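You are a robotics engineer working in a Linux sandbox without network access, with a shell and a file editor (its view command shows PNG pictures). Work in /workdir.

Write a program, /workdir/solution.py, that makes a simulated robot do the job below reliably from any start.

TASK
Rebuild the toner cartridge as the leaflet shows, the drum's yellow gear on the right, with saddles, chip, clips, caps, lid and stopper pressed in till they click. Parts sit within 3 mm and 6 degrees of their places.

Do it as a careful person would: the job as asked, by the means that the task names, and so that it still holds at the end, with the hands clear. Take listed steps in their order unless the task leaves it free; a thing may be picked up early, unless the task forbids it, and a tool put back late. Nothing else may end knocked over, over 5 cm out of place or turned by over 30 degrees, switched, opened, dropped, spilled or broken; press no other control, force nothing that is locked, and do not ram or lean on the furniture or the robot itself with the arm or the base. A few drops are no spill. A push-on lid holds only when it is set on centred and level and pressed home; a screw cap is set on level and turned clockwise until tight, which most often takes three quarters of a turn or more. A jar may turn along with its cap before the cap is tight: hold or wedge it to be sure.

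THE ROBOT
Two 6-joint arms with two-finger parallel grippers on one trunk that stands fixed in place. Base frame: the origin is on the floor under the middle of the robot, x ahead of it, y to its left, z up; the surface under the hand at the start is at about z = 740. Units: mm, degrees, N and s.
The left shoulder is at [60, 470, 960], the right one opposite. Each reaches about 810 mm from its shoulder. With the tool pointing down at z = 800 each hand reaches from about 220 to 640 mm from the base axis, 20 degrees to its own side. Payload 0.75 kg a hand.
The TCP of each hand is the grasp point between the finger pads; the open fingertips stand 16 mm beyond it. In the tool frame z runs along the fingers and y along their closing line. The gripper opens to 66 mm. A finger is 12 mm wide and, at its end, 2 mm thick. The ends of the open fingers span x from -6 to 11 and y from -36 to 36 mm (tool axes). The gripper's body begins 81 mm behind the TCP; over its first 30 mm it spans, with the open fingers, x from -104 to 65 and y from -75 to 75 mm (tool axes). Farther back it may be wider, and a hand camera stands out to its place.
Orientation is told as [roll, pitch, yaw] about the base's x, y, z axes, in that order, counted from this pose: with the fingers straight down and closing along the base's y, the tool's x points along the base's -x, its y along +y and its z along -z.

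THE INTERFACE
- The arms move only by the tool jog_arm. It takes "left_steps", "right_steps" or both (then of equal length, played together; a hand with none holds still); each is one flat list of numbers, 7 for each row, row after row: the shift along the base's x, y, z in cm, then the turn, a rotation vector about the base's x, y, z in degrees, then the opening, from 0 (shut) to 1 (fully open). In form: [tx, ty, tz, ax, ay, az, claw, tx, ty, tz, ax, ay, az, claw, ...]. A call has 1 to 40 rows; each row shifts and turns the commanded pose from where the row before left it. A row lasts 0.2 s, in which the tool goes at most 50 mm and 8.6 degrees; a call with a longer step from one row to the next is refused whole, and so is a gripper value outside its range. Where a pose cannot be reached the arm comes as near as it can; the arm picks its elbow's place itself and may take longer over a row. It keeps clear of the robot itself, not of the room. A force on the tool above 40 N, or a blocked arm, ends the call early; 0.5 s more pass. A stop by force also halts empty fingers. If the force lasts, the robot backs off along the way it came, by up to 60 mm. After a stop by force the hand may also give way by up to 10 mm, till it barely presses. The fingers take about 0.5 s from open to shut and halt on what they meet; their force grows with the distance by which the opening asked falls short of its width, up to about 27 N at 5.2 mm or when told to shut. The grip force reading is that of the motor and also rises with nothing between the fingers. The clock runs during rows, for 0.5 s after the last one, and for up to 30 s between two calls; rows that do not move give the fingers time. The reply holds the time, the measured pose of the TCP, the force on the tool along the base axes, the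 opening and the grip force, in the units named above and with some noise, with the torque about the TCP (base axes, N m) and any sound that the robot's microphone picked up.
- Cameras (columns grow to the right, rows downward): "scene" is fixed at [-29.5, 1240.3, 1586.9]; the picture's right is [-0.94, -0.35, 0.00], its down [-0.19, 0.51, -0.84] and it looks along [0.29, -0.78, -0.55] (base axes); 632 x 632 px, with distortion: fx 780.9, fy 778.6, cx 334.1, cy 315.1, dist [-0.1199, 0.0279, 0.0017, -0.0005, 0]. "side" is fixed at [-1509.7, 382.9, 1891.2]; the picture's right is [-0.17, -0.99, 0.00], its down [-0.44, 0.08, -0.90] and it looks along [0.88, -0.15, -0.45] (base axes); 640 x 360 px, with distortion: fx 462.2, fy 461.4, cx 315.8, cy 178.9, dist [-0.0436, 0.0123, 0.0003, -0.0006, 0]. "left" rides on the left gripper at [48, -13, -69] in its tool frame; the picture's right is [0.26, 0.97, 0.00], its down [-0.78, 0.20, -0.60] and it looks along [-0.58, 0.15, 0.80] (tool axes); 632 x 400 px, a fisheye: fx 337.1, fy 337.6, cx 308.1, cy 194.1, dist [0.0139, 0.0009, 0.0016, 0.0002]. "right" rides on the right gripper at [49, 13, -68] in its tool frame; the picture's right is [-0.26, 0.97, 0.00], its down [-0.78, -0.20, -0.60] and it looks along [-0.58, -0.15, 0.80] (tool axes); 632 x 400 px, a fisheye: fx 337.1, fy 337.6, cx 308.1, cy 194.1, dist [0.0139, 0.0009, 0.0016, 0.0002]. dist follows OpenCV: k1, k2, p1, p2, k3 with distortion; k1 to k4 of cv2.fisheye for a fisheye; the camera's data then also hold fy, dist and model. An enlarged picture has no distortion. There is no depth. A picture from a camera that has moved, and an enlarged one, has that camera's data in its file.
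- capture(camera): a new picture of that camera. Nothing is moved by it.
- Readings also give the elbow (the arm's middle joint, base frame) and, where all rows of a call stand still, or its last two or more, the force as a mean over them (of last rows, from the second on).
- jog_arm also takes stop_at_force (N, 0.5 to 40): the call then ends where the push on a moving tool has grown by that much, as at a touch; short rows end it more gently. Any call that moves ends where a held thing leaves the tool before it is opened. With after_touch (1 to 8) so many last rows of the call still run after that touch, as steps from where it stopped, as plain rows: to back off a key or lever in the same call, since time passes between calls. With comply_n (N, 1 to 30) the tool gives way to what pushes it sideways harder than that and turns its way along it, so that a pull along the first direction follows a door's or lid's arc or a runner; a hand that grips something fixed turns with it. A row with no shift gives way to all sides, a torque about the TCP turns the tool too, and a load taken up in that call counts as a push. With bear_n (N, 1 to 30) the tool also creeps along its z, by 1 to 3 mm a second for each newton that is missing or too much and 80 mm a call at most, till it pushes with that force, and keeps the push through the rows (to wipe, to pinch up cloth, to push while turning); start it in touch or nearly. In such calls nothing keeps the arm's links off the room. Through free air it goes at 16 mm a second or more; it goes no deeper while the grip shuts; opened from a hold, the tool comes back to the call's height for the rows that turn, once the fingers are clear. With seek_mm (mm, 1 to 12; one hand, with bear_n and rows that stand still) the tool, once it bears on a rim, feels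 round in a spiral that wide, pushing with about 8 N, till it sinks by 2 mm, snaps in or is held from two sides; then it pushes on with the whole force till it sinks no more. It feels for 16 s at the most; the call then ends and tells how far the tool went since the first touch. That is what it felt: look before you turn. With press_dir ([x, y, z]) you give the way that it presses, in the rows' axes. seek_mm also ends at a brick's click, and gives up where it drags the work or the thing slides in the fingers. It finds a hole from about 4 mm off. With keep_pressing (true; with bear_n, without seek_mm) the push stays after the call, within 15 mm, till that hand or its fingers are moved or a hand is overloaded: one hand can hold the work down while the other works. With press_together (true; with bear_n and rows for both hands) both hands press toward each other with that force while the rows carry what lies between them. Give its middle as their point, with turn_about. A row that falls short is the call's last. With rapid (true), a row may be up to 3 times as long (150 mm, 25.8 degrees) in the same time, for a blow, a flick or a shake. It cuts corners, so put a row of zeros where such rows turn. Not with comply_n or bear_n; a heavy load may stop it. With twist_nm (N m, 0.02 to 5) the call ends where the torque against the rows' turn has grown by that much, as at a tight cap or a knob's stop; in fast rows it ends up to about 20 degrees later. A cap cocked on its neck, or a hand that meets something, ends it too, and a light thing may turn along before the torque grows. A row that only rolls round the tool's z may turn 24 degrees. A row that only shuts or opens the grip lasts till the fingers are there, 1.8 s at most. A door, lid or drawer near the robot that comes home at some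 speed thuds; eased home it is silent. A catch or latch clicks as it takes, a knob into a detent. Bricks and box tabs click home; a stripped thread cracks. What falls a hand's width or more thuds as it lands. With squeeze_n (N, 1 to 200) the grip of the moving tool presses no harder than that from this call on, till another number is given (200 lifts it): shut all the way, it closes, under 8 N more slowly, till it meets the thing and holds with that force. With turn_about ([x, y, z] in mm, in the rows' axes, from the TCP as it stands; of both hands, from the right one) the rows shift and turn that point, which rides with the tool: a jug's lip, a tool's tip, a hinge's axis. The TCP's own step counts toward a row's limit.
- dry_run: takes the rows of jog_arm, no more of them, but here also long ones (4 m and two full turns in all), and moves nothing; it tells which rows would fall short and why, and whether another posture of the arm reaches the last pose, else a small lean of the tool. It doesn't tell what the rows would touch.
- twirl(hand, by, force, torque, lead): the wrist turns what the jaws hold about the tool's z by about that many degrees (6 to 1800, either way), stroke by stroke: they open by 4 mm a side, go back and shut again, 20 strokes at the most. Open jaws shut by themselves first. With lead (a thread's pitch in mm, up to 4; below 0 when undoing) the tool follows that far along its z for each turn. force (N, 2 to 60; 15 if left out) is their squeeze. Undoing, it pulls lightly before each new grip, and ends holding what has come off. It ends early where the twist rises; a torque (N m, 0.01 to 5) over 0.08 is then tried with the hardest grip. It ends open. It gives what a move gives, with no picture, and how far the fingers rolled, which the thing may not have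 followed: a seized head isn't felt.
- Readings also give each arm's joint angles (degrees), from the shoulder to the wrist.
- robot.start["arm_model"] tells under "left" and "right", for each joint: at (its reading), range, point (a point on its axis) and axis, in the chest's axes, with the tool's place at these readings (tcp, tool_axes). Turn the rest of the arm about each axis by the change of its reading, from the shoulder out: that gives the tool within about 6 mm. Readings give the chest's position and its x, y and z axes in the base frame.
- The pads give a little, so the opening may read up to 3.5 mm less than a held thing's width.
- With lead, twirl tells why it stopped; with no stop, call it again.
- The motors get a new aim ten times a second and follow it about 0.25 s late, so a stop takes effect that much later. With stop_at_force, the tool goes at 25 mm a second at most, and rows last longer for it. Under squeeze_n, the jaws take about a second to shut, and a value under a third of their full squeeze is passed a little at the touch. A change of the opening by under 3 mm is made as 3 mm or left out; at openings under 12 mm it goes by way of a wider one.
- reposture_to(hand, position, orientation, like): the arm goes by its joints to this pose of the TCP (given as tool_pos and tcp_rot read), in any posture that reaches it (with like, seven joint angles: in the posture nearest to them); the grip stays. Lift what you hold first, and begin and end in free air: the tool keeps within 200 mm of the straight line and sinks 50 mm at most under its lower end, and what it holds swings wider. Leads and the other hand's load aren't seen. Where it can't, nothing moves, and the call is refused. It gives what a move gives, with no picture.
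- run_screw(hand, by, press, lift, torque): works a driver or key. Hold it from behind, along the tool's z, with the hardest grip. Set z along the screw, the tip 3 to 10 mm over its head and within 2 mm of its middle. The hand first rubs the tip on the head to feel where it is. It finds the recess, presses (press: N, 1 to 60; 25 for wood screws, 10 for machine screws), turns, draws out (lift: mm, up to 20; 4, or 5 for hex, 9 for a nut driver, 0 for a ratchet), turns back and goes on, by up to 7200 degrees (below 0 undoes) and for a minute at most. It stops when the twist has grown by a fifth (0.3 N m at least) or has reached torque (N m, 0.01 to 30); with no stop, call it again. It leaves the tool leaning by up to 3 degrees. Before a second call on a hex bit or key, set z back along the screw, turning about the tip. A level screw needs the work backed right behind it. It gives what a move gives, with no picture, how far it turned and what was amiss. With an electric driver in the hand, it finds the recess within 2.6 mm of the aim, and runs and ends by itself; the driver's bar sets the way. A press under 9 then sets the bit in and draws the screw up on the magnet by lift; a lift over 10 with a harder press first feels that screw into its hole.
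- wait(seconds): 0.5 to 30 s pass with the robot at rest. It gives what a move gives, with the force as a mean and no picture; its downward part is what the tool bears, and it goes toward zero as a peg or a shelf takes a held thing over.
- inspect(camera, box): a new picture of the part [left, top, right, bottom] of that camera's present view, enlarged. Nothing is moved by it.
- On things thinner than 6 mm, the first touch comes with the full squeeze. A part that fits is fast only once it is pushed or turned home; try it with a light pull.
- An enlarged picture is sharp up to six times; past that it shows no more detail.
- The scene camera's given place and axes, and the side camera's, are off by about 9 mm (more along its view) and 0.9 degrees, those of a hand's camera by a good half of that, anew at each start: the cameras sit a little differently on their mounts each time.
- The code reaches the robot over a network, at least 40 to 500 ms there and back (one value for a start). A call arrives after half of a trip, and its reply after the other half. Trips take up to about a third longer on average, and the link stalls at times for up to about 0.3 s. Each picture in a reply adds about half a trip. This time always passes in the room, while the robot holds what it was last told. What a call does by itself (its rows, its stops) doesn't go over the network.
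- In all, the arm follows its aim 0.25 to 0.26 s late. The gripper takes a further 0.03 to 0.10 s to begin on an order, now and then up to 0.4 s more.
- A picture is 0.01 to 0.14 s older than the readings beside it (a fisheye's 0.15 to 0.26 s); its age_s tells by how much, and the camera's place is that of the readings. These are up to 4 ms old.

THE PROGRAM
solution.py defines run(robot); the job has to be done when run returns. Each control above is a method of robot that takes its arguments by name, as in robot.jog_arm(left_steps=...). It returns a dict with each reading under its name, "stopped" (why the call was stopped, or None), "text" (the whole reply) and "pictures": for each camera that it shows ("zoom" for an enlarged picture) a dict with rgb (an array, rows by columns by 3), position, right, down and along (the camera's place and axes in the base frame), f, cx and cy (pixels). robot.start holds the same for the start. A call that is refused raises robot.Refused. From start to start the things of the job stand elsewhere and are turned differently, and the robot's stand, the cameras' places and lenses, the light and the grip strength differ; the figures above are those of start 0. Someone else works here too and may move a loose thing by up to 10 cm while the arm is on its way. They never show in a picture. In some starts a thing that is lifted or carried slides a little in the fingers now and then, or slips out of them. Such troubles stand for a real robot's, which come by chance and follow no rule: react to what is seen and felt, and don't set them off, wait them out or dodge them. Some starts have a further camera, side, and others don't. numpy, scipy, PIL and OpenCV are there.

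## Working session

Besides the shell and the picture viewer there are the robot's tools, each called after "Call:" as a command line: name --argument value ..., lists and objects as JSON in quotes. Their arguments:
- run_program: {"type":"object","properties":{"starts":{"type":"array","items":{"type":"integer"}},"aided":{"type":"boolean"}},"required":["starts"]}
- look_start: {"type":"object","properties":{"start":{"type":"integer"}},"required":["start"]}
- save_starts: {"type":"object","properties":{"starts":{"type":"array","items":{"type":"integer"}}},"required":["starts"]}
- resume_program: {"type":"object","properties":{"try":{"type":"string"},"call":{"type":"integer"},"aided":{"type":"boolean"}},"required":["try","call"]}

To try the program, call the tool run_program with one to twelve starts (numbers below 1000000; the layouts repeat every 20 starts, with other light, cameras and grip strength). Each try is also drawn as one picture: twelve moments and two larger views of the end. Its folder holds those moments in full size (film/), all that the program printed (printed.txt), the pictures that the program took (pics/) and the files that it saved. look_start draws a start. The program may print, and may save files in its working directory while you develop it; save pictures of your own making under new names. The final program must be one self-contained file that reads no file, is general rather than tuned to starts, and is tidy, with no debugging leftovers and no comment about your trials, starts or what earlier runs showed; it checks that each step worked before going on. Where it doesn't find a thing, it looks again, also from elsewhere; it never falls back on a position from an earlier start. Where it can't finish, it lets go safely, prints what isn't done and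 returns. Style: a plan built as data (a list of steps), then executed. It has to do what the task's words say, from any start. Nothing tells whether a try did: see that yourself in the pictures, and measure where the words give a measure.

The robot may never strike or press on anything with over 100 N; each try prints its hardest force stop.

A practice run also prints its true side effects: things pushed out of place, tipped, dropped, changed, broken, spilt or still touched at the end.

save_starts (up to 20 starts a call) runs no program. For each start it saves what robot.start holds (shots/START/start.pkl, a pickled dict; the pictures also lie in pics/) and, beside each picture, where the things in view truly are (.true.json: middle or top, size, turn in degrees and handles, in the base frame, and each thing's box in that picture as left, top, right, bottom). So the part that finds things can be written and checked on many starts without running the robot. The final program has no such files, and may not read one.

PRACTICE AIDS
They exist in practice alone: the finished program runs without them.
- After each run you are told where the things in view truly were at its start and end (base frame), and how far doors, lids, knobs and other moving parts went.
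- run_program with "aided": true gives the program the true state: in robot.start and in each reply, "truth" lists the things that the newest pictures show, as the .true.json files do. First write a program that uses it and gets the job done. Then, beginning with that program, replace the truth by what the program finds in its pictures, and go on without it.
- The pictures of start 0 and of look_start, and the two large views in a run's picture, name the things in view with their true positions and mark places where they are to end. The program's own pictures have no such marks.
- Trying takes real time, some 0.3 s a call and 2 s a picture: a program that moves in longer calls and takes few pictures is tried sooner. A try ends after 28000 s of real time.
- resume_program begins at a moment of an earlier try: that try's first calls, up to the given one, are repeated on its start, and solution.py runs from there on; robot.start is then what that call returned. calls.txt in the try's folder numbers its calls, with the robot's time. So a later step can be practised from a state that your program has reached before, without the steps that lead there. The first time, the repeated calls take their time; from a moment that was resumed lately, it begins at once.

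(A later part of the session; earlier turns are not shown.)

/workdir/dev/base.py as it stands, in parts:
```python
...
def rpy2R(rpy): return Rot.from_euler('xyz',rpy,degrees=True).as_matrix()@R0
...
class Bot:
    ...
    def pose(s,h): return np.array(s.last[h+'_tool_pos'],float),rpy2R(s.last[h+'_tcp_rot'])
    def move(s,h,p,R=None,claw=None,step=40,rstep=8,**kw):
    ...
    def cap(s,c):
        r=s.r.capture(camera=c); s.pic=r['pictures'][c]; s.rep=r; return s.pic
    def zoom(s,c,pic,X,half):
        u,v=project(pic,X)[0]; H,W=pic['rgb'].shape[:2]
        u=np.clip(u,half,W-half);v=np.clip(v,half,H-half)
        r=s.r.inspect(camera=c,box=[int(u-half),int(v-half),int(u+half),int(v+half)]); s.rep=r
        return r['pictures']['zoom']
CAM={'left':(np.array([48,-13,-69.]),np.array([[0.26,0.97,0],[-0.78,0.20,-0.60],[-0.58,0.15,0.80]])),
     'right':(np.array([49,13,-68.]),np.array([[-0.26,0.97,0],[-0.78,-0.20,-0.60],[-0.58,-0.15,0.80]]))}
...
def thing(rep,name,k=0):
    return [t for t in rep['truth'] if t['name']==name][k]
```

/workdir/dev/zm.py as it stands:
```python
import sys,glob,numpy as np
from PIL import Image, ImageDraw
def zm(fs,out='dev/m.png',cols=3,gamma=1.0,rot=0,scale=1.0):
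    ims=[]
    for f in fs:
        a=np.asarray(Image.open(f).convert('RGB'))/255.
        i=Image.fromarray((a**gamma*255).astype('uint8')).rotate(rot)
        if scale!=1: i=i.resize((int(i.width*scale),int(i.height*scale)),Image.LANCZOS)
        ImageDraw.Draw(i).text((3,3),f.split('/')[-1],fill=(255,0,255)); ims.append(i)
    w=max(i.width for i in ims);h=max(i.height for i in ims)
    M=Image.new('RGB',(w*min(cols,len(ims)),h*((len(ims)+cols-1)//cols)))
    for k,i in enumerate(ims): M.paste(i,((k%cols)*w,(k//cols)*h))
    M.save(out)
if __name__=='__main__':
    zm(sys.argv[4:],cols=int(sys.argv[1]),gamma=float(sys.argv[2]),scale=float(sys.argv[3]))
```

View /workdir/dev/m.png

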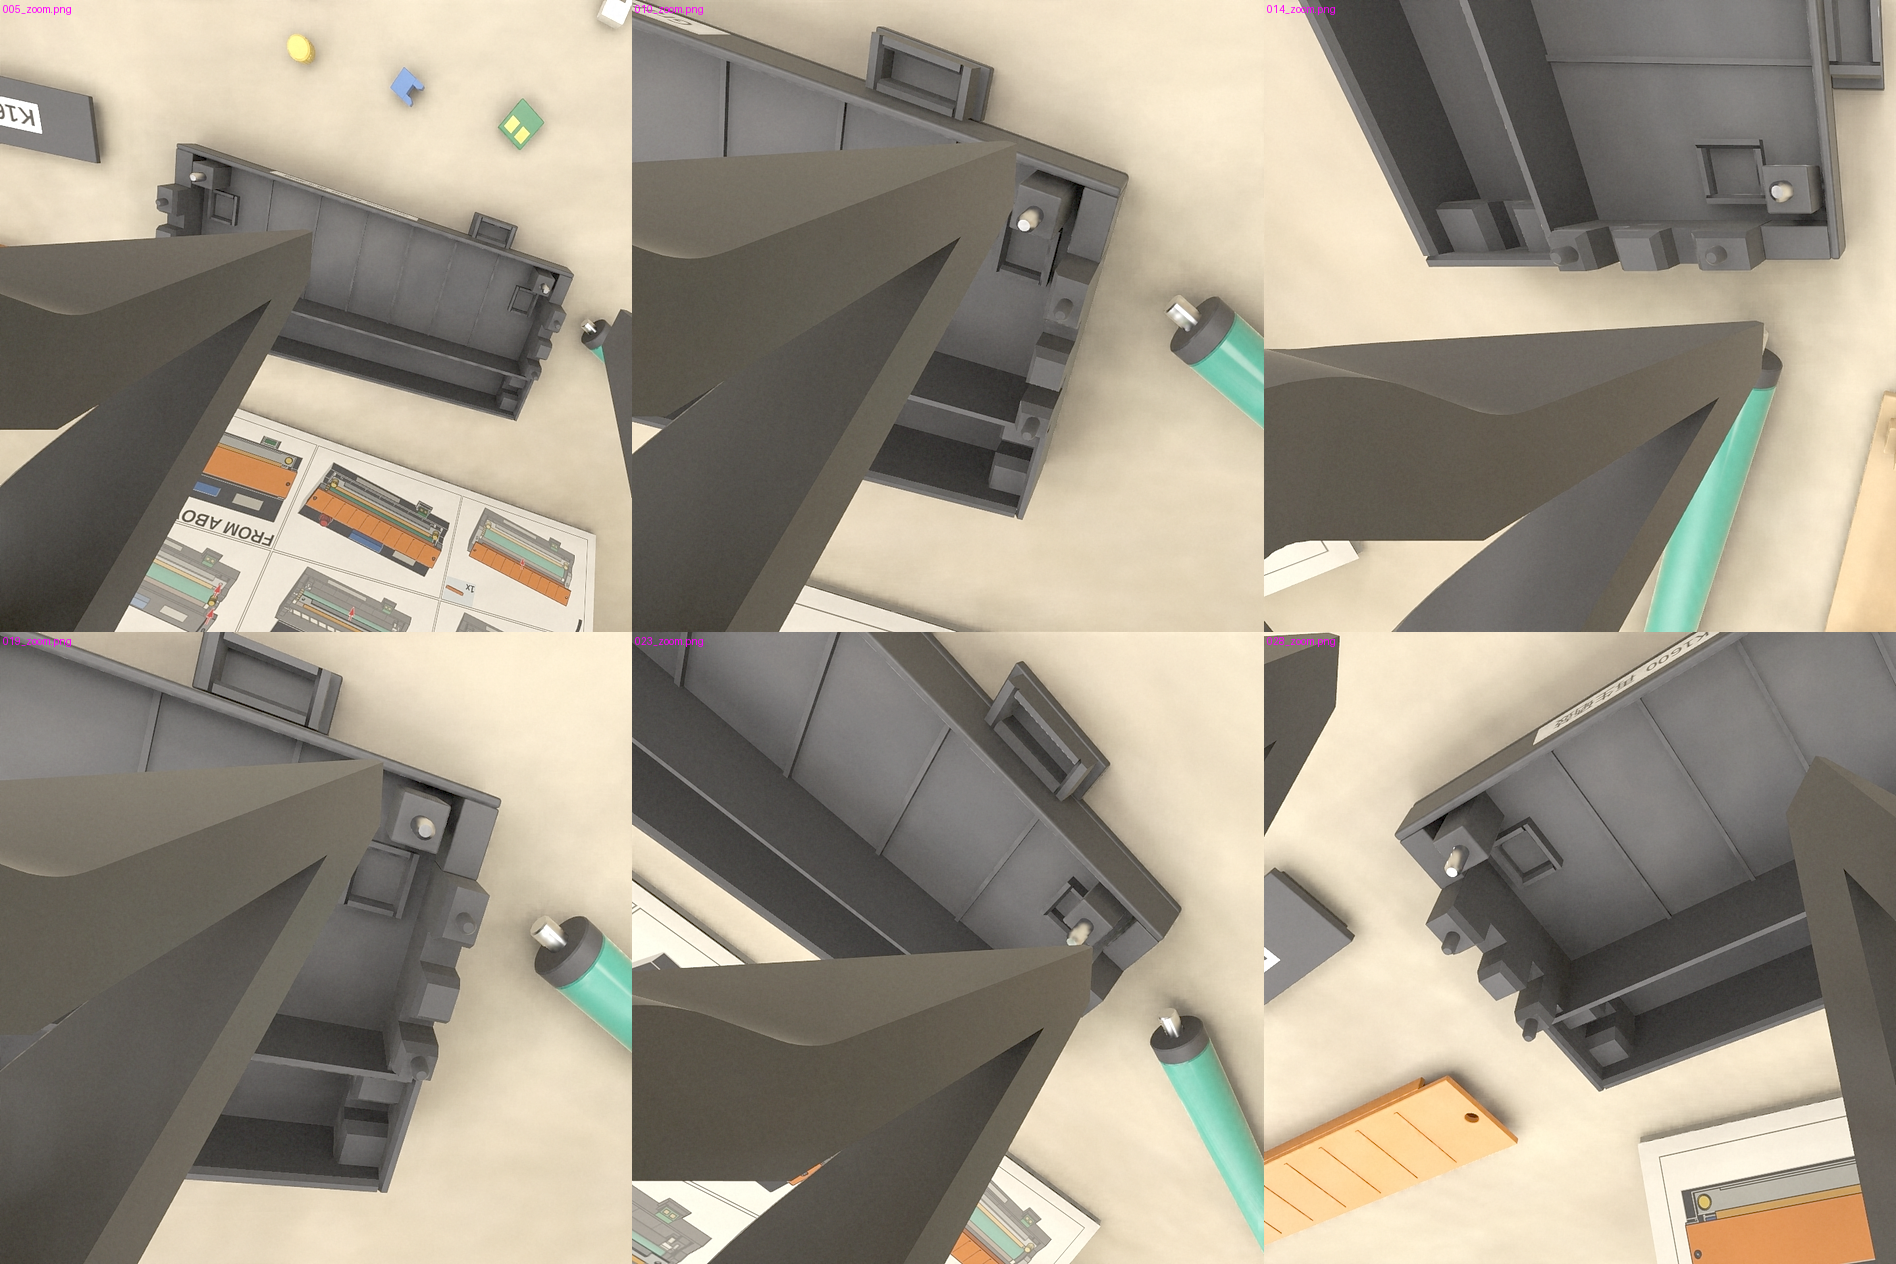

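```bash
cd /workdir; cat > dev/kin.py <<'E'
SIDE={'left':-1.,'right':1.}
def rx(a): c,s=np.cos(np.radians(a)),np.sin(np.radians(a)); return np.array([[1,0,0],[0,c,-s],[0,s,c]])
def ry(a): c,s=np.cos(np.radians(a)),np.sin(np.radians(a)); return np.array([[c,0,s],[0,1,0],[-s,0,c]])
def rz(a): c,s=np.cos(np.radians(a)),np.sin(np.radians(a)); return np.array([[c,-s,0],[s,c,0],[0,0,1]])
RFIX=np.array([[0,0,1.],[0,1,0],[-1,0,0]])
L1=np.hypot(300,60);L2=300.;L3=200.;A1=np.degrees(np.arctan2(60,300))
def shoulder(h): return np.array([60.,-470*SIDE[h],960.])
def fk(h,q):
    s=SIDE[h]; A=rz(s*q[0]); e=shoulder(h)+A@ry(q[1]+A1)@[0,0,L1]
    B=A@ry(q[1]+q[2]-90); w=e+B[:,0]*L2
    R=B@rx(s*q[3])@ry(q[4])@rx(s*q[5])@RFIX
    return w+L3*R[:,2],R
def ik(h,p,R,near=None):
    s=SIDE[h]; w=np.asarray(p,float)-L3*R[:,2]-shoulder(h); d=np.linalg.norm(w)
    if d>L1+L2-0.01: return None
    ph=np.degrees(np.arctan2(w[1],w[0])); el=np.degrees(np.arctan2(w[2],np.hypot(w[0],w[1])))
    q2=90-el-np.degrees(np.arccos((L1**2+d*d-L2**2)/(2*L1*d)))-A1
    q3=180+A1-np.degrees(np.arccos((L1**2+L2**2-d*d)/(2*L1*L2)))
    M=(rz(ph)@ry(q2+q3-90)).T@R@RFIX.T
    q5=np.degrees(np.arccos(np.clip(M[0,0],-1,1)))
    q4=np.degrees(np.arctan2(M[1,0],-M[2,0])); q6=np.degrees(np.arctan2(M[0,1],M[0,2]))
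    return np.array([s*ph,q2,q3,s*q4,q5,s*q6])
def j6(a): return np.array([a[0],a[1],a[3],a[4],a[5],a[6]],float)
E
cat > dev/t1.py <<'E'
def run(robot):
    b=Bot(robot); log=[]
    b.move('right',[340,-330,1006])
    def go(p,R,tag,**k):
        t0=b.last['time_s']
        b.move('left',p,R,**k); r=b.last
        qc=ik('left',*b.cmd['left']); pm,Rm=b.pose('left'); qm=ik('left',pm,Rm)
        log.append((tag,r['time_s']-t0,b.cmd['left'],pm,Rm,qc,qm,j6(r['left_joint angles']),r['left_contact_force']))
        print(tag,'dt %.1f'%(r['time_s']-t0),'dp',np.round(pm-p,1),'dq',np.round(qm-qc,2),'qr',np.round(j6(r['left_joint angles'])-qm,1),r['left_contact_force'])
    R=rpy2R([0,0,0]); P=np.array([400,150,880.])
    go(P,R,'init')
    for k in range(2):
        go(P,R,'still')
    for ax in range(3):
        for d in (30,0,-30,0):
            go(P+np.eye(3)[ax]*d,R,'ax%d %d'%(ax,d))
    for ax in range(3):
        for d in (1,2,3,4,6,8,10,12,10,8,6,4,2,0):
            go(P+np.eye(3)[ax]*d,R,'small ax%d %d'%(ax,d))
    q0=ik('left',P,R)
    for j in range(6):
        for d in (5,0,-5,0):
            q=q0.copy();q[j]+=d
            go(*fk('left',q),'j%d %d'%(j,d))
    pickle.dump(log,open('fric.pkl','wb'))
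E
cat dev/base.py dev/kin.py dev/t1.py > solution.py
```

```text
(no output)
```

Call:
run_program --starts '[0]'

```text
start 0: the program ran to its end; ended at 66 s after 82 calls; force stops 0; side effects: none; picture: runs/006_start0/film.png
truly, at the start (base frame, mm): cartridge shell middle [531.0, 76.0, 763.0], turned -92.0 degrees; charge roller middle [326.0, 401.0, 762.0], turned -108.0 degrees; toner auger middle [375.0, 385.0, 763.0], turned -108.0 degrees; developer roller middle [425.0, 369.0, 763.0], turned -108.0 degrees; imaging drum middle [577.0, 350.0, 752.0], turned 63.0 degrees; drum wiper middle [333.0, -227.0, 746.0], turned 117.0 degrees; drum cover middle [602.0, -261.0, 745.0], turned 91.0 degrees; white roller saddle middle [333.0, 179.0, 746.0], turned -5.0 degrees; wiper clip middle [405.0, 7.0, 746.0], turned -111.0 degrees; bearing cap middle [306.0, 88.0, 746.0], turned 177.0 degrees; blue roller saddle middle [407.0, 72.0, 746.0], turned -114.0 degrees; wiper clip middle [271.0, -43.0, 746.0], turned -69.0 degrees; bearing cap middle [294.0, 15.0, 746.0], turned -168.0 degrees; counter chip middle [406.0, 145.0, 744.0], turned 63.0 degrees; hopper lid middle [494.0, -241.0, 750.0], turned -86.0 degrees; hopper stopper middle [363.0, 7.0, 750.0], turned 155.0 degrees
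truly, at the end (base frame, mm): cartridge shell middle [531.0, 76.0, 763.0], turned -92.0 degrees; charge roller middle [326.0, 401.0, 762.0], turned -108.0 degrees; toner auger middle [375.0, 385.0, 763.0], turned -108.0 degrees; developer roller middle [425.0, 369.0, 763.0], turned -108.0 degrees; imaging drum middle [577.0, 350.0, 752.0], turned 63.0 degrees; drum wiper middle [333.0, -227.0, 746.0], turned 117.0 degrees; drum cover middle [602.0, -261.0, 745.0], turned 91.0 degrees; white roller saddle middle [333.0, 179.0, 746.0], turned -5.0 degrees; wiper clip middle [405.0, 7.0, 746.0], turned -111.0 degrees; bearing cap middle [306.0, 88.0, 746.0], turned 177.0 degrees; blue roller saddle middle [407.0, 72.0, 746.0], turned -114.0 degrees; wiper clip middle [271.0, -43.0, 746.0], turned -69.0 degrees; bearing cap middle [294.0, 15.0, 746.0], turned -168.0 degrees; counter chip middle [406.0, 145.0, 744.0], turned 63.0 degrees; hopper lid middle [494.0, -241.0, 750.0], turned -86.0 degrees; hopper stopper middle [363.0, 7.0, 750.0], turned 155.0 degrees
p [-0.3  2.2  5.6] dq [-0.18 -1.37  1.18  0.01 -0.71 -0.15] qr [ 0.   0.2 -0.2  0.1  0.  -0.1] [0.8, -1.3, 2.6]
j1 0 dt 1.0 dp [ -4.3   4.7 -10.1] dq [-0.07  0.51  1.25  0.03 -0.42  0.01] qr [-0.1  0.2 -0.1  0.1  0.1 -0.2] [0.3, -0.3, -4.2]
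j1 -5 dt 1.0 dp [-3.2  2.3 -8.3] dq [ 0.08  0.63  0.59 -0.04  0.1   0.14] qr [-0.   0.2 -0.1  0.   0.  -0.1] [2.4, -3.0, -2.5]
j1 0 dt 1.0 dp [-1.5  0.5  5.5] dq [ 0.07 -1.2   0.89  0.03 -0.53  0.16] qr [-0.   0.1 -0.1 -0.  -0.1 -0.1] [0.2, 0.0, 1.9]
j2 5 dt 0.8 dp [ 0.3 -0.5  7.2] dq [ 0.07 -1.19  0.42 -0.12 -0.27  0.15] qr [-0.   0.2 -0.1  0.1  0.1 -0.1] [0.2, -0.6, 1.3]
j2 0 dt 0.7 dp [-5.8  4.   0.1] dq [ 0.08 -0.98  1.63  0.14 -0.23  0.12] qr [-0.   0.1 -0.   0.1 -0.1 -0.1] [-4.5, 4.4, -0.6]
j2 -5 dt 0.8 dp [-3.6  2.5  0.2] dq [ 0.05 -0.57  0.89  0.06  0.08  0.14] qr [-0.   0.1 -0.1  0.  -0.1 -0.1] [-5.7, 5.8, -0.1]
j2 0 dt 0.7 dp [ 2.  -2.7  5.7] dq [ 0.06 -0.37 -0.56  0.03  0.08  0.15] qr [-0.   0.2 -0.1 -0.   0.  -0.1] [0.4, 0.0, 1.8]
j3 5 dt 0.8 dp [ 2.2 -1.2  4.7] dq [ 0.04 -0.37 -0.35 -0.31 -0.    0.09] qr [-0.   0.2 -0.1  0.   0.1 -0.1] [1.1, -0.4, 1.1]
j3 0 dt 0.7 dp [ 0.2 -2.6  3.7] dq [ 0.09 -0.28 -0.29  0.32  0.01  0.16] qr [-0.1  0.1 -0.   0.1 -0.1 -0.1] [0.7, -0.4, 2.2]
j3 -5 dt 0.8 dp [-0.2 -3.1  3.5] dq [ 0.09 -0.34 -0.17  0.49 -0.17  0.14] qr [-0.1  0.1 -0.1  0.   0.1 -0.1] [-0.3, -0.1, 2.2]
j3 0 dt 0.7 dp [ 1.4 -0.8  3.3] dq [ 0.1  -0.29 -0.2  -0.37 -0.02  0.14] qr [-0.1  0.1 -0.1  0.1  0.  -0.1] [-1.1, 0.6, 1.3]
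j4 5 dt 0.8 dp [ 0.2 -0.6  0.7] dq [ 0.07 -0.03 -0.11 -0.07  0.02  0.09] qr [-0.   0.1 -0.2  0.1  0.1 -0.1] [-5.4, 5.0, -0.4]
j4 0 dt 0.7 dp [-1.8  0.7  1.1] dq [ 0.07 -0.01 -0.22  0.06  0.86  0.14] qr [-0.   0.1 -0.2  0.   0.  -0.1] [-5.4, 5.7, 0.3]
j4 -5 dt 1.0 dp [-0.2  0.1  1. ] dq [ 0.09  0.03 -0.28 -0.25  0.51  0.21] qr [-0.1  0.1 -0.1  0.1 -0.  -0.2] [-2.4, 2.8, 0.4]
j4 0 dt 0.8 dp [-0.1 -1.   1.3] dq [ 0.07 -0.03 -0.21  0.08  0.18  0.14] qr [-0.   0.1 -0.2  0.   0.1 -0.1] [-5.8, 4.8, 0.0]
j5 5 dt 0.7 dp [ 1.3 -1.6  0.5] dq [ 0.07  0.02 -0.14 -0.11 -0.37 -0.18] qr [-0.   0.2 -0.2  0.   0.1 -0.1] [2.4, -1.5, 1.9]
j5 0 dt 0.8 dp [ 0.2 -0.2 -1.6] dq [ 0.03  0.04  0.26 -0.07 -0.52  0.46] qr [ 0.   0.1 -0.1 -0.  -0.1  0.1] [3.8, -3.8, -0.5]
j5 -5 dt 0.7 dp [-0.7 -0.3 -1.8] dq [ 0.08 -0.    0.38  0.02 -0.52  0.37] qr [-0.   0.1 -0.2 -0.   0.  -0.1] [3.2, -3.2, 0.5]
j5 0 dt 0.8 dp [-1.2  0.1 -1.9] dq [ 0.06  0.03  0.35  0.07 -0.3  -0.57] qr [-0.   0.1 -0.1  0.   0.   0. ] [-1.8, 1.7, 0.3]
```

```bash
cd /workdir; ls runs; cat runs/006_start0/printed.txt; ls runs/006_start0
```

```text
002_start1
003_start0
004_start0
005_start0
006_start0
init dt 1.1 dp [-2.1  4.8 -0.4] dq [-0.25 -0.56  1.03 -0.02 -0.05 -0.44] qr [-0.   0.1 -0.1  0.   0.1 -0.1] [-5.9, 6.7, 0.0]
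still dt 0.8 dp [-1.5  4.  -1.1] dq [-0.23 -0.42  0.94 -0.01 -0.24 -0.42] qr [-0.   0.1 -0.1  0.   0.  -0.1] [-6.3, 6.3, 0.2]
still dt 0.8 dp [-1.5  3.9 -1. ] dq [-0.22 -0.42  0.91 -0.01 -0.21 -0.42] qr [-0.   0.1 -0.1  0.   0.  -0.1] [-4.8, 5.9, 0.1]
ax0 30 dt 0.7 dp [-2.6  5.  -0.7] dq [-0.27 -0.79  1.52  0.06 -0.51 -0.09] qr [-0.1  0.2 -0.1  0.  -0.  -0.1] [-6.8, 5.0, 0.1]
ax0 0 dt 0.8 dp [ 1.1  2.  -6.7] dq [-0.32  0.95 -0.22  0.11  0.12 -0.77] qr [-0.   0.1 -0.2 -0.   0.1  0. ] [6.4, -6.0, -1.2]
ax0 -30 dt 0.7 dp [ 1.4  2.3 -2.7] dq [-0.37  0.57 -0.37  0.08  0.58 -0.81] qr [-0.   0.1 -0.1  0.  -0.1 -0. ] [6.1, -6.6, -1.8]
ax0 0 dt 0.8 dp [-4.2  3.8  3.1] dq [-0.01 -1.11  1.23  0.07  0.1   0.16] qr [-0.   0.1 -0.1  0.  -0.1 -0.1] [-5.8, 5.1, 0.3]
ax1 30 dt 0.7 dp [-0.9  1.4 -1.9] dq [-0.1   0.31 -0.11  0.1   0.51  0.06] qr [ 0.   0.2 -0.1  0.   0.  -0. ] [6.3, -5.9, -1.9]
ax1 0 dt 0.8 dp [-2.6  4.4  3.6] dq [-0.24 -1.06  1.04  0.15  0.17 -0.69] qr [ 0.1  0.1 -0.  -0.  -0.1  0. ] [-5.9, 5.2, -0.9]
ax1 -30 dt 0.8 dp [-0.4  4.8  1.5] dq [-0.39 -0.67  0.85  0.08  0.03 -0.82] qr [-0.   0.2 -0.2  0.   0.1 -0.1] [-7.2, 5.0, -0.2]
ax1 0 dt 0.7 dp [-0.2  0.4 -6.6] dq [-0.07  0.97 -0.27  0.13  0.16  0.08] qr [ 0.   0.1 -0.1 -0.   0.1 -0. ] [6.4, -6.3, -1.3]
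ax2 30 dt 0.8 dp [ -3.3   3.1 -10.8] dq [-0.05  0.7   1.05  0.11 -0.47  0.11] qr [-0.   0.1 -0.1 -0.   0.  -0.1] [0.0, 0.0, -4.1]
ax2 0 dt 0.9 dp [ 1.1 -0.8  4.7] dq [-0.06 -0.51 -0.11  0.1  -0.01  0.1 ] qr [-0.   0.1 -0.2  0.   0.1 -0.1] [0.0, -0.6, 2.5]
ax2 -30 dt 0.8 dp [ 0.8 -0.1  3.6] dq [-0.06 -0.55  0.18  0.02 -0.2   0.23] qr [ 0.   0.1 -0.2  0.1  0.  -0.2] [1.0, -0.1, 2.1]
ax2 0 dt 0.7 dp [ -3.8   3.8 -14.4] dq [-0.03  1.04  1.26  0.04 -0.95  0.14] qr [-0.   0.1 -0.1  0.1  0.1 -0.1] [-0.9, -0.6, -3.9]
small ax0 1 dt 0.8 dp [ -4.5   3.5 -11.9] dq [ 0.05  0.78  1.18  0.04 -0.61  0.23] qr [-0.   0.1 -0.   0.1 -0.1 -0.1] [-0.4, 0.7, -3.8]
small ax0 2 dt 0.7 dp [-4.4  2.3 -9.8] dq [ 0.12  0.63  0.98  0.12 -0.48  0.26] qr [-0.   0.1 -0.  -0.  -0.1 -0.1] [-0.8, 1.0, -2.7]
small ax0 3 dt 0.8 dp [-5.5  2.5 -9.5] dq [ 0.22  0.48  1.17  0.04 -0.45  0.3 ] qr [-0.   0.1 -0.1  0.1 -0.  -0.1] [-1.9, 0.6, -3.3]
small ax0 4 dt 0.7 dp [-5.3  1.8 -8. ] dq [ 0.24  0.34  1.1   0.12 -0.44  0.18] qr [ 0.   0.1 -0.1 -0.  -0.  -0. ] [-2.0, 1.4, -3.4]
small ax0 6 dt 0.8 dp [-5.6  1.9 -6.7] dq [ 0.25  0.09  1.25  0.12 -0.48  0.2 ] qr [-0.   0.1 -0.  -0.  -0.1  0. ] [-1.6, 1.4, -3.2]
small ax0 8 dt 0.7 dp [-5.3  0.5 -3.8] dq [ 0.37 -0.16  1.06  0.06 -0.4   0.35] qr [-0.1  0.1 -0.1  0.  -0.  -0. ] [-4.5, 3.0, -1.3]
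small ax0 10 dt 0.8 dp [-4.7  0.6 -1.4] dq [ 0.31 -0.46  1.07  0.07 -0.4   0.28] qr [-0.   0.1 -0.1  0.  -0.  -0. ] [-6.0, 4.5, 0.0]
small ax0 12 dt 0.8 dp [-4.2  0.9  0.4] dq [ 0.23 -0.66  1.04  0.07 -0.31  0.31] qr [-0.   0.2 -0.1  0.  -0.  -0.1] [-6.3, 5.5, -0.2]
small ax0 10 dt 0.7 dp [-2.1  0.9  0.4] dq [ 0.06 -0.37  0.56  0.07 -0.11  0.13] qr [ 0.   0.1 -0.1  0.  -0.  -0.1] [-3.2, 2.9, 0.6]
small ax0 8 dt 0.8 dp [0.2 0.6 0. ] dq [-0.1  -0.09  0.15  0.08 -0.13 -0.03] qr [ 0.   0.1 -0.1  0.  -0.  -0.1] [3.4, -2.8, 1.2]
small ax0 6 dt 0.7 dp [ 2.   0.6 -0.3] dq [-0.25  0.17 -0.23  0.08 -0.01 -0.18] qr [-0.   0.1 -0.   0.   0.1 -0.1] [3.4, -2.9, 0.4]
small ax0 4 dt 0.8 dp [ 0.6  1.5 -3.9] dq [-0.21  0.42  0.1   0.06 -0.16 -0.23] qr [-0.   0.1 -0.1  0.   0.  -0.1] [5.2, -5.6, -0.3]
small ax0 2 dt 0.8 dp [ 0.3  2.  -6. ] dq [-0.22  0.66  0.13  0.05 -0.15 -0.25] qr [ 0.   0.2 -0.1  0.   0.1 -0.2] [7.1, -6.3, -2.0]
small ax0 0 dt 0.7 dp [ 0.8  3.  -6.5] dq [-0.39  0.69  0.18  0.13 -0.16 -0.44] qr [ 0.   0.2 -0.2 -0.   0.1 -0. ] [7.7, -5.2, -1.1]
small ax1 1 dt 0.8 dp [ 0.7  2.  -6.5] dq [-0.29  0.8  -0.    0.13 -0.09 -0.34] qr [ 0.   0.1 -0.1 -0.   0.1 -0. ] [7.1, -4.9, -1.6]
small ax1 2 dt 0.7 dp [ 0.1  1.8 -6.8] dq [-0.22  0.77  0.11  0.13 -0.17 -0.27] qr [ 0.   0.2 -0.1 -0.   0.  -0. ] [7.3, -6.6, -1.9]
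small ax1 3 dt 0.8 dp [-0.6  1.2 -6.3] dq [-0.11  0.71  0.11  0.13 -0.11 -0.16] qr [ 0.   0.  -0.1 -0.   0.1 -0. ] [7.6, -5.5, -1.7]
small ax1 4 dt 0.7 dp [-1.6  0.8 -7.4] dq [ 0.04  0.76  0.25  0.05 -0.24  0.02] qr [-0.   0.1 -0.1  0.1 -0.  -0.1] [7.4, -5.7, -0.9]
small ax1 6 dt 0.8 dp [-2.2 -0.4 -7.7] dq [ 0.2   0.86  0.17  0.05 -0.24  0.18] qr [-0.   0.2 -0.1  0.1  0.  -0.1] [6.9, -5.6, -2.1]
small ax1 8 dt 0.7 dp [-2.7 -1.7 -6.6] dq [ 0.33  0.82  0.    0.13 -0.11  0.28] qr [ 0.   0.1 -0.  -0.  -0.  -0. ] [6.0, -5.5, -2.0]
small ax1 10 dt 0.8 dp [-2.1 -1.4 -6.7] dq [ 0.29  0.91 -0.12  0.04 -0.    0.37] qr [-0.   0.2 -0.2  0.1  0.  -0.1] [6.1, -6.9, -1.0]
small ax1 12 dt 0.8 dp [-2.5 -1.8 -5.5] dq [ 0.33  0.77 -0.13  0.12  0.08  0.28] qr [-0.   0.2 -0.1 -0.   0.   0.1] [5.5, -6.3, -0.8]
small ax1 10 dt 0.7 dp [-2.5  0.3 -5.4] dq [ 0.13  0.51  0.28  0.12 -0.07  0.08] qr [ 0.   0.1 -0.1 -0.   0.   0.1] [2.1, -3.3, -1.1]
small ax1 8 dt 0.8 dp [-2.9  2.7 -5.3] dq [-0.05  0.25  0.69  0.11 -0.09 -0.1 ] qr [ 0.   0.1 -0.1 -0.   0.1  0.1] [-2.4, 1.5, -3.3]
small ax1 6 dt 0.7 dp [-2.5  4.3 -4.6] dq [-0.2   0.01  0.95  0.04 -0.18 -0.22] qr [-0.   0.1 -0.1  0.1 -0.  -0. ] [-2.3, 2.3, -1.4]
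small ax1 4 dt 0.8 dp [-1.7  3.9 -2. ] dq [-0.27 -0.27  0.87  0.14 -0.17 -0.32] qr [ 0.1  0.1 -0.2 -0.   0.  -0.1] [-3.9, 4.2, -0.1]
small ax1 2 dt 0.7 dp [-0.9  4.  -0.7] dq [-0.31 -0.41  0.84  0.07 -0.22 -0.34] qr [ 0.   0.  -0.   0.  -0.1 -0.1] [-5.7, 4.9, -1.0]
small ax1 0 dt 0.8 dp [-1.1  3.7  0.6] dq [-0.27 -0.68  1.03  0.08 -0.41 -0.4 ] qr [ 0.   0.2 -0.2  0.   0.1 -0.1] [-6.4, 6.7, 0.2]
small ax2 1 dt 0.8 dp [-1.   4.   0.4] dq [-0.33 -0.56  0.86  0.15 -0.15 -0.49] qr [ 0.1  0.1 -0.2 -0.   0.   0. ] [-4.9, 6.7, -0.8]
small ax2 2 dt 0.7 dp [-1.   3.9 -0.5] dq [-0.3  -0.52  0.98  0.07 -0.39 -0.43] qr [ 0.   0.2 -0.2  0.   0.1 -0. ] [-5.2, 4.7, -0.6]
small ax2 3 dt 0.8 dp [-1.3  4.1 -1.1] dq [-0.28 -0.36  0.84  0.06 -0.12 -0.41] qr [ 0.   0.1 -0.1  0.  -0.  -0.1] [-4.7, 3.9, -0.7]
small ax2 4 dt 0.8 dp [-1.3  3.9 -2. ] dq [-0.27 -0.27  0.87  0.06 -0.25 -0.39] qr [ 0.   0.1 -0.1  0.  -0.1 -0.1] [-3.2, 4.1, -1.3]
small ax2 6 dt 0.7 dp [-2.2  4.3 -3.7] dq [-0.22 -0.14  1.    0.05 -0.22 -0.34] qr [-0.   0.1 -0.   0.  -0.  -0.1] [-2.5, 3.6, -2.6]
small ax2 8 dt 0.8 dp [-2.5  4.6 -5.2] dq [-0.22 -0.01  1.1   0.05 -0.31 -0.34] qr [-0.   0.1 -0.2  0.1 -0.  -0.1] [-2.8, 2.4, -2.4]
small ax2 10 dt 0.7 dp [-2.4  4.3 -5.7] dq [-0.23  0.11  0.99  0.12 -0.25 -0.38] qr [-0.   0.1 -0.2 -0.  -0.  -0.1] [-2.1, 2.9, -1.8]
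small ax2 12 dt 0.8 dp [-2.3  4.1 -6.7] dq [-0.22  0.31  0.87  0.11 -0.18 -0.37] qr [-0.   0.1 -0.1 -0.  -0.1  0. ] [-1.8, 2.4, -1.8]
small ax2 10 dt 0.7 dp [-2.   3.8 -4.6] dq [-0.22  0.14  0.71  0.12 -0.   -0.37] qr [-0.   0.1 -0.1 -0.   0.1  0. ] [-1.3, 1.2, -0.5]
small ax2 8 dt 0.8 dp [-1.2  3.  -2.6] dq [-0.19 -0.02  0.58  0.06 -0.06 -0.21] qr [ 0.   0.1 -0.1  0.   0.1 -0.1] [0.1, 0.7, -1.0]
small ax2 6 dt 0.8 dp [-0.6  2.4 -0.3] dq [-0.19 -0.13  0.28  0.06  0.21 -0.31] qr [ 0.   0.1  0.   0.  -0.1 -0.1] [-0.2, 1.3, -0.2]
small ax2 4 dt 0.7 dp [0.3 1.8 1.7] dq [-0.19 -0.31  0.17  0.    0.14 -0.29] qr [ 0.   0.1 -0.   0.1 -0.1 -0.1] [-0.1, -0.5, 0.8]
small ax2 2 dt 0.8 dp [1.  1.1 3.6] dq [-0.22 -0.49  0.09  0.09  0.06 -0.35] qr [ 0.1  0.1 -0.1  0.   0.  -0. ] [1.3, -0.4, 1.5]
small ax2 0 dt 0.8 dp [0.9 0.7 4. ] dq [-0.18 -0.58  0.15  0.09 -0.06 -0.21] qr [ 0.   0.1 -0.1  0.   0.1 -0.2] [1.6, -0.6, 2.1]
j0 5 dt 0.9 dp [1.  0.7 3.8] dq [-0.21 -0.53  0.11  0.17  0.   -0.18] qr [-0.   0.1 -0.1  0.   0.  -0.1] [-0.3, 1.5, 0.9]
j0 0 dt 0.9 dp [-0.8  0.5  3.7] dq [-0.01 -0.58  0.21  0.08  0.16 -0.24] qr [ 0.   0.2 -0.1  0.   0.  -0. ] [-1.0, 1.3, 1.6]
j0 -5 dt 1.0 dp [-0.1  1.7  1.1] dq [-0.2  -0.6   0.78  0.1  -0.68 -0.24] qr [ 0.   0.1 -0.1  0.   0.1 -0. ] [2.9, -2.0, 2.1]
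j0 0 dt 1.0 dp [-0.4  2.3  1. ] dq [-0.15 -0.54  0.71 -0.07 -0.38 -0.22] qr [-0.   0.1 -0.1 -0.  -0.  -0. ] [0.1, 0.0, 0.9]
j1 5 dt 0.9 dp [-0.3  2.2  5.6] dq [-0.18 -1.37  1.18  0.01 -0.71 -0.15] qr [ 0.   0.2 -0.2  0.1  0.  -0.1] [0.8, -1.3, 2.6]
j1 0 dt 1.0 dp [ -4.3   4.7 -10.1] dq [-0.07  0.51  1.25  0.03 -0.42  0.01] qr [-0.1  0.2 -0.1  0.1  0.1 -0.2] [0.3, -0.3, -4.2]
j1 -5 dt 1.0 dp [-3.2  2.3 -8.3] dq [ 0.08  0.63  0.59 -0.04  0.1   0.14] qr [-0.   0.2 -0.1  0.   0.  -0.1] [2.4, -3.0, -2.5]
j1 0 dt 1.0 dp [-1.5  0.5  5.5] dq [ 0.07 -1.2   0.89  0.03 -0.53  0.16] qr [-0.   0.1 -0.1 -0.  -0.1 -0.1] [0.2, 0.0, 1.9]
j2 5 dt 0.8 dp [ 0.3 -0.5  7.2] dq [ 0.07 -1.19  0.42 -0.12 -0.27  0.15] qr [-0.   0.2 -0.1  0.1  0.1 -0.1] [0.2, -0.6, 1.3]
j2 0 dt 0.7 dp [-5.8  4.   0.1] dq [ 0.08 -0.98  1.63  0.14 -0.23  0.12] qr [-0.   0.1 -0.   0.1 -0.1 -0.1] [-4.5, 4.4, -0.6]
j2 -5 dt 0.8 dp [-3.6  2.5  0.2] dq [ 0.05 -0.57  0.89  0.06  0.08  0.14] qr [-0.   0.1 -0.1  0.  -0.1 -0.1] [-5.7, 5.8, -0.1]
j2 0 dt 0.7 dp [ 2.  -2.7  5.7] dq [ 0.06 -0.37 -0.56  0.03  0.08  0.15] qr [-0.   0.2 -0.1 -0.   0.  -0.1] [0.4, 0.0, 1.8]
j3 5 dt 0.8 dp [ 2.2 -1.2  4.7] dq [ 0.04 -0.37 -0.35 -0.31 -0.    0.09] qr [-0.   0.2 -0.1  0.   0.1 -0.1] [1.1, -0.4, 1.1]
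j3 0 dt 0.7 dp [ 0.2 -2.6  3.7] dq [ 0.09 -0.28 -0.29  0.32  0.01  0.16] qr [-0.1  0.1 -0.   0.1 -0.1 -0.1] [0.7, -0.4, 2.2]
j3 -5 dt 0.8 dp [-0.2 -3.1  3.5] dq [ 0.09 -0.34 -0.17  0.49 -0.17  0.14] qr [-0.1  0.1 -0.1  0.   0.1 -0.1] [-0.3, -0.1, 2.2]
j3 0 dt 0.7 dp [ 1.4 -0.8  3.3] dq [ 0.1  -0.29 -0.2  -0.37 -0.02  0.14] qr [-0.1  0.1 -0.1  0.1  0.  -0.1] [-1.1, 0.6, 1.3]
j4 5 dt 0.8 dp [ 0.2 -0.6  0.7] dq [ 0.07 -0.03 -0.11 -0.07  0.02  0.09] qr [-0.   0.1 -0.2  0.1  0.1 -0.1] [-5.4, 5.0, -0.4]
j4 0 dt 0.7 dp [-1.8  0.7  1.1] dq [ 0.07 -0.01 -0.22  0.06  0.86  0.14] qr [-0.   0.1 -0.2  0.   0.  -0.1] [-5.4, 5.7, 0.3]
j4 -5 dt 1.0 dp [-0.2  0.1  1. ] dq [ 0.09  0.03 -0.28 -0.25  0.51  0.21] qr [-0.1  0.1 -0.1  0.1 -0.  -0.2] [-2.4, 2.8, 0.4]
j4 0 dt 0.8 dp [-0.1 -1.   1.3] dq [ 0.07 -0.03 -0.21  0.08  0.18  0.14] qr [-0.   0.1 -0.2  0.   0.1 -0.1] [-5.8, 4.8, 0.0]
j5 5 dt 0.7 dp [ 1.3 -1.6  0.5] dq [ 0.07  0.02 -0.14 -0.11 -0.37 -0.18] qr [-0.   0.2 -0.2  0.   0.1 -0.1] [2.4, -1.5, 1.9]
j5 0 dt 0.8 dp [ 0.2 -0.2 -1.6] dq [ 0.03  0.04  0.26 -0.07 -0.52  0.46] qr [ 0.   0.1 -0.1 -0.  -0.1  0.1] [3.8, -3.8, -0.5]
j5 -5 dt 0.7 dp [-0.7 -0.3 -1.8] dq [ 0.08 -0.    0.38  0.02 -0.52  0.37] qr [-0.   0.1 -0.2 -0.   0.  -0.1] [3.2, -3.2, 0.5]
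j5 0 dt 0.8 dp [-1.2  0.1 -1.9] dq [ 0.06  0.03  0.35  0.07 -0.3  -0.57] qr [-0.   0.1 -0.1  0.   0.   0. ] [-1.8, 1.7, 0.3]
calls.txt
film
film.png
fric.pkl
pics
printed.txt
solution.py
```

```bash
cd /workdir
cat >> dev/kin.py <<'E'
QLO=np.array([-170,-100,25,-170,-100,-170.]);QHI=np.array([170,68,175,170,122,170.])
BODY=np.array([[x,y,z] for x in(-104,65) for y in(-75,75) for z in(-81,-111)]+[[x,y,16] for x in(-6,11) for y in(-36,36)],float)
def ok(h,p,R,zmin=800):
    q=ik(h,p,R)
    if q is None or (q<QLO).any() or (q>QHI).any() or q[4]<12: return None
    if (p+BODY@R.T)[:,2].min()<zmin: return None
    return q
def viewpose(h,X,v,dist,zmin=800,xmax=640):
    v=np.array(v,float);v/=np.linalg.norm(v); c,A=CAM[h]
    d=np.array([-0.40,0.13*np.sign(-c[1]),0.90]); d/=np.linalg.norm(d)
    Ra=Rot.align_vectors([v],[d])[0].as_matrix(); best=None
    for a in range(0,360,10):
        R=Rot.from_rotvec(v*np.radians(a)).as_matrix()@Ra; p=np.asarray(X,float)-R@(c+d*dist)
        q=ok(h,p,R,zmin)
        if q is None or (p+BODY@R.T)[:,0].max()>xmax or (p+BODY@R.T)[:,0].min()<190: continue
        cost=abs(q[3])+0.3*abs(q[5])+2*max(0,50-q[2])+0.5*abs(q[4]-80)
        if best is None or cost<best[0]: best=(cost,p,R,q)
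    return best
def jmove(b,h,qs,claw=None):
    if claw is not None: b.claw[h]=claw
    p0,R0_=b.cmd[h]; q0=ik(h,p0,R0_); rows=[]
    for q1 in qs:
        n=int(np.ceil(max(np.abs(q1-q0).max()/3.2,1)))
        for k in range(1,n+1):
            p,R=fk(h,q0+(q1-q0)*k/n)
            rows.append([float(x) for x in list((p-p0)/10)+list(Rot.from_matrix(R@R0_.T).as_rotvec(degrees=True))+[b.claw[h]]]); p0,R0_=p,R
        q0=q1
    for k in range(0,len(rows),40):
        b.last=b.r.jog_arm(**{h+'_steps':sum(rows[k:k+40],[])})
    b.cmd[h]=(p0,R0_)
def visit(b,h,p,R):
    p0,R0_=b.cmd[h]
    def up(p,R):
        for dz in (70,50,30,0):
            q=ik(h,p+[0,0,dz],R)
            if q is not None and q[2]>20: return q
    jmove(b,h,[up(p0,R0_),up(p,R),ik(h,p,R)])
E
cat > dev/t1.py <<'E'
def run(robot):
    b=Bot(robot); log=[]
    sh=thing(robot.start,'cartridge shell'); C=np.array(sh['centre']); S=rz(sh['yaw'])
    b.move('right',[340,-380,1006])
    views=[('left',(-115,-25,0),(0,0,-1),170),('left',(-115,35,0),(0,0,-1),170),
      ('left',(-115,-25,0),(-0.8,0,-1),170),('left',(-115,35,0),(-0.8,0,-1),170),
      ('left',(-115,0,0),(1.2,0,-1),200),('left',(-105,-30,0),(-0.3,0.7,-1),170),('left',(-105,-20,0),(-0.2,-0.35,-1),170),
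      ('left',(-70,-60,-10),(0,0,-1),150),('left',(-70,-60,-10),(0.2,0.9,-1),150),('left',(-70,-60,-10),(0.9,0.2,-1),160),('left',(0,0,0),(0.2,0.3,-1),330),
      ('right',(115,-25,0),(0,0,-1),170),('right',(115,35,0),(0,0,-1),170),('right',(115,0,0),(0.7,0,-1),200),('right',(115,0,0),(-1.2,0.3,-1),200)]
    prev='left'
    for h,off,v,dist in views:
        if h!=prev: visit(b,'left',np.array([340,380,960.]),rpy2R([0,0,0])); prev=h
        X=C+S@off; r=viewpose(h,X,S@v,dist,zmin=805)
        if r is None: print('no',h,off,v); continue
        visit(b,h,r[1],r[2])
        robot.wait(seconds=0.5)
        pic=b.cap(h)
        b.zoom(h,pic,X,150 if dist>300 else 105 if dist>=170 else 70)
E
cat dev/base.py dev/kin.py dev/t1.py > solution.py
```

```text
(no output)
```

Call:
run_program --starts '[16]' --aided true

```text
start 16: the program ran to its end; ended at 168 s after 57 calls; force stops 0; side effects: none; picture: runs/007_start16/film.png
truly, at the start (base frame, mm): cartridge shell middle [452.0, 20.0, 763.0], turned -91.0 degrees; charge roller middle [311.0, 276.0, 762.0], turned -71.0 degrees; toner auger middle [360.0, 292.0, 763.0], turned -71.0 degrees; developer roller middle [409.0, 309.0, 763.0], turned -71.0 degrees; imaging drum middle [459.0, 326.0, 768.0], turned -71.0 degrees; drum wiper middle [341.0, -397.0, 746.0], turned 29.0 degrees; drum cover middle [503.0, -320.0, 745.0], turned -90.0 degrees; white roller saddle middle [307.0, 114.0, 746.0], turned 85.0 degrees; wiper clip middle [423.0, -208.0, 746.0], turned 97.0 degrees; bearing cap middle [318.0, -42.0, 746.0], turned 168.0 degrees; blue roller saddle middle [332.0, 46.0, 746.0], turned -117.0 degrees; wiper clip middle [345.0, -162.0, 746.0], turned 109.0 degrees;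 bearing cap middle [258.0, -93.0, 750.0], turned -28.0 degrees; counter chip middle [262.0, -16.0, 744.0], turned 178.0 degrees; hopper lid middle [574.0, -284.0, 750.0], turned 87.0 degrees; hopper stopper middle [335.0, -242.0, 750.0], turned -112.0 degrees
truly, at the end (base frame, mm): cartridge shell middle [452.0, 20.0, 763.0], turned -91.0 degrees; charge roller middle [311.0, 276.0, 762.0], turned -71.0 degrees; toner auger middle [360.0, 292.0, 763.0], turned -71.0 degrees; developer roller middle [409.0, 309.0, 763.0], turned -71.0 degrees; imaging drum middle [459.0, 326.0, 768.0], turned -71.0 degrees; drum wiper middle [341.0, -397.0, 746.0], turned 29.0 degrees; drum cover middle [503.0, -320.0, 745.0], turned -90.0 degrees; white roller saddle middle [307.0, 114.0, 746.0], turned 85.0 degrees; wiper clip middle [423.0, -208.0, 746.0], turned 97.0 degrees; bearing cap middle [318.0, -42.0, 746.0], turned 168.0 degrees; blue roller saddle middle [332.0, 46.0, 746.0], turned -117.0 degrees; wiper clip middle [345.0, -162.0, 746.0], turned 109.0 degrees; bearing cap middle [258.0, -93.0, 750.0], turned -28.0 degrees; counter chip middle [262.0, -16.0, 744.0], turned 178.0 degrees; hopper lid middle [574.0, -284.0, 750.0], turned 87.0 degrees; hopper stopper middle [335.0, -242.0, 750.0], turned -112.0 degrees
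no left (-70, -60, -10) (0, 0, -1)
no left (-70, -60, -10) (0.2, 0.9, -1)
no left (-70, -60, -10) (0.9, 0.2, -1)
```

```bash
cd /workdir; ls runs/007*/pics/*zoom.png | wc -l; python3 dev/zm.py 3 0.6 1 $(ls runs/007*/pics/*zoom.png | head -9)
```

```text
12
```

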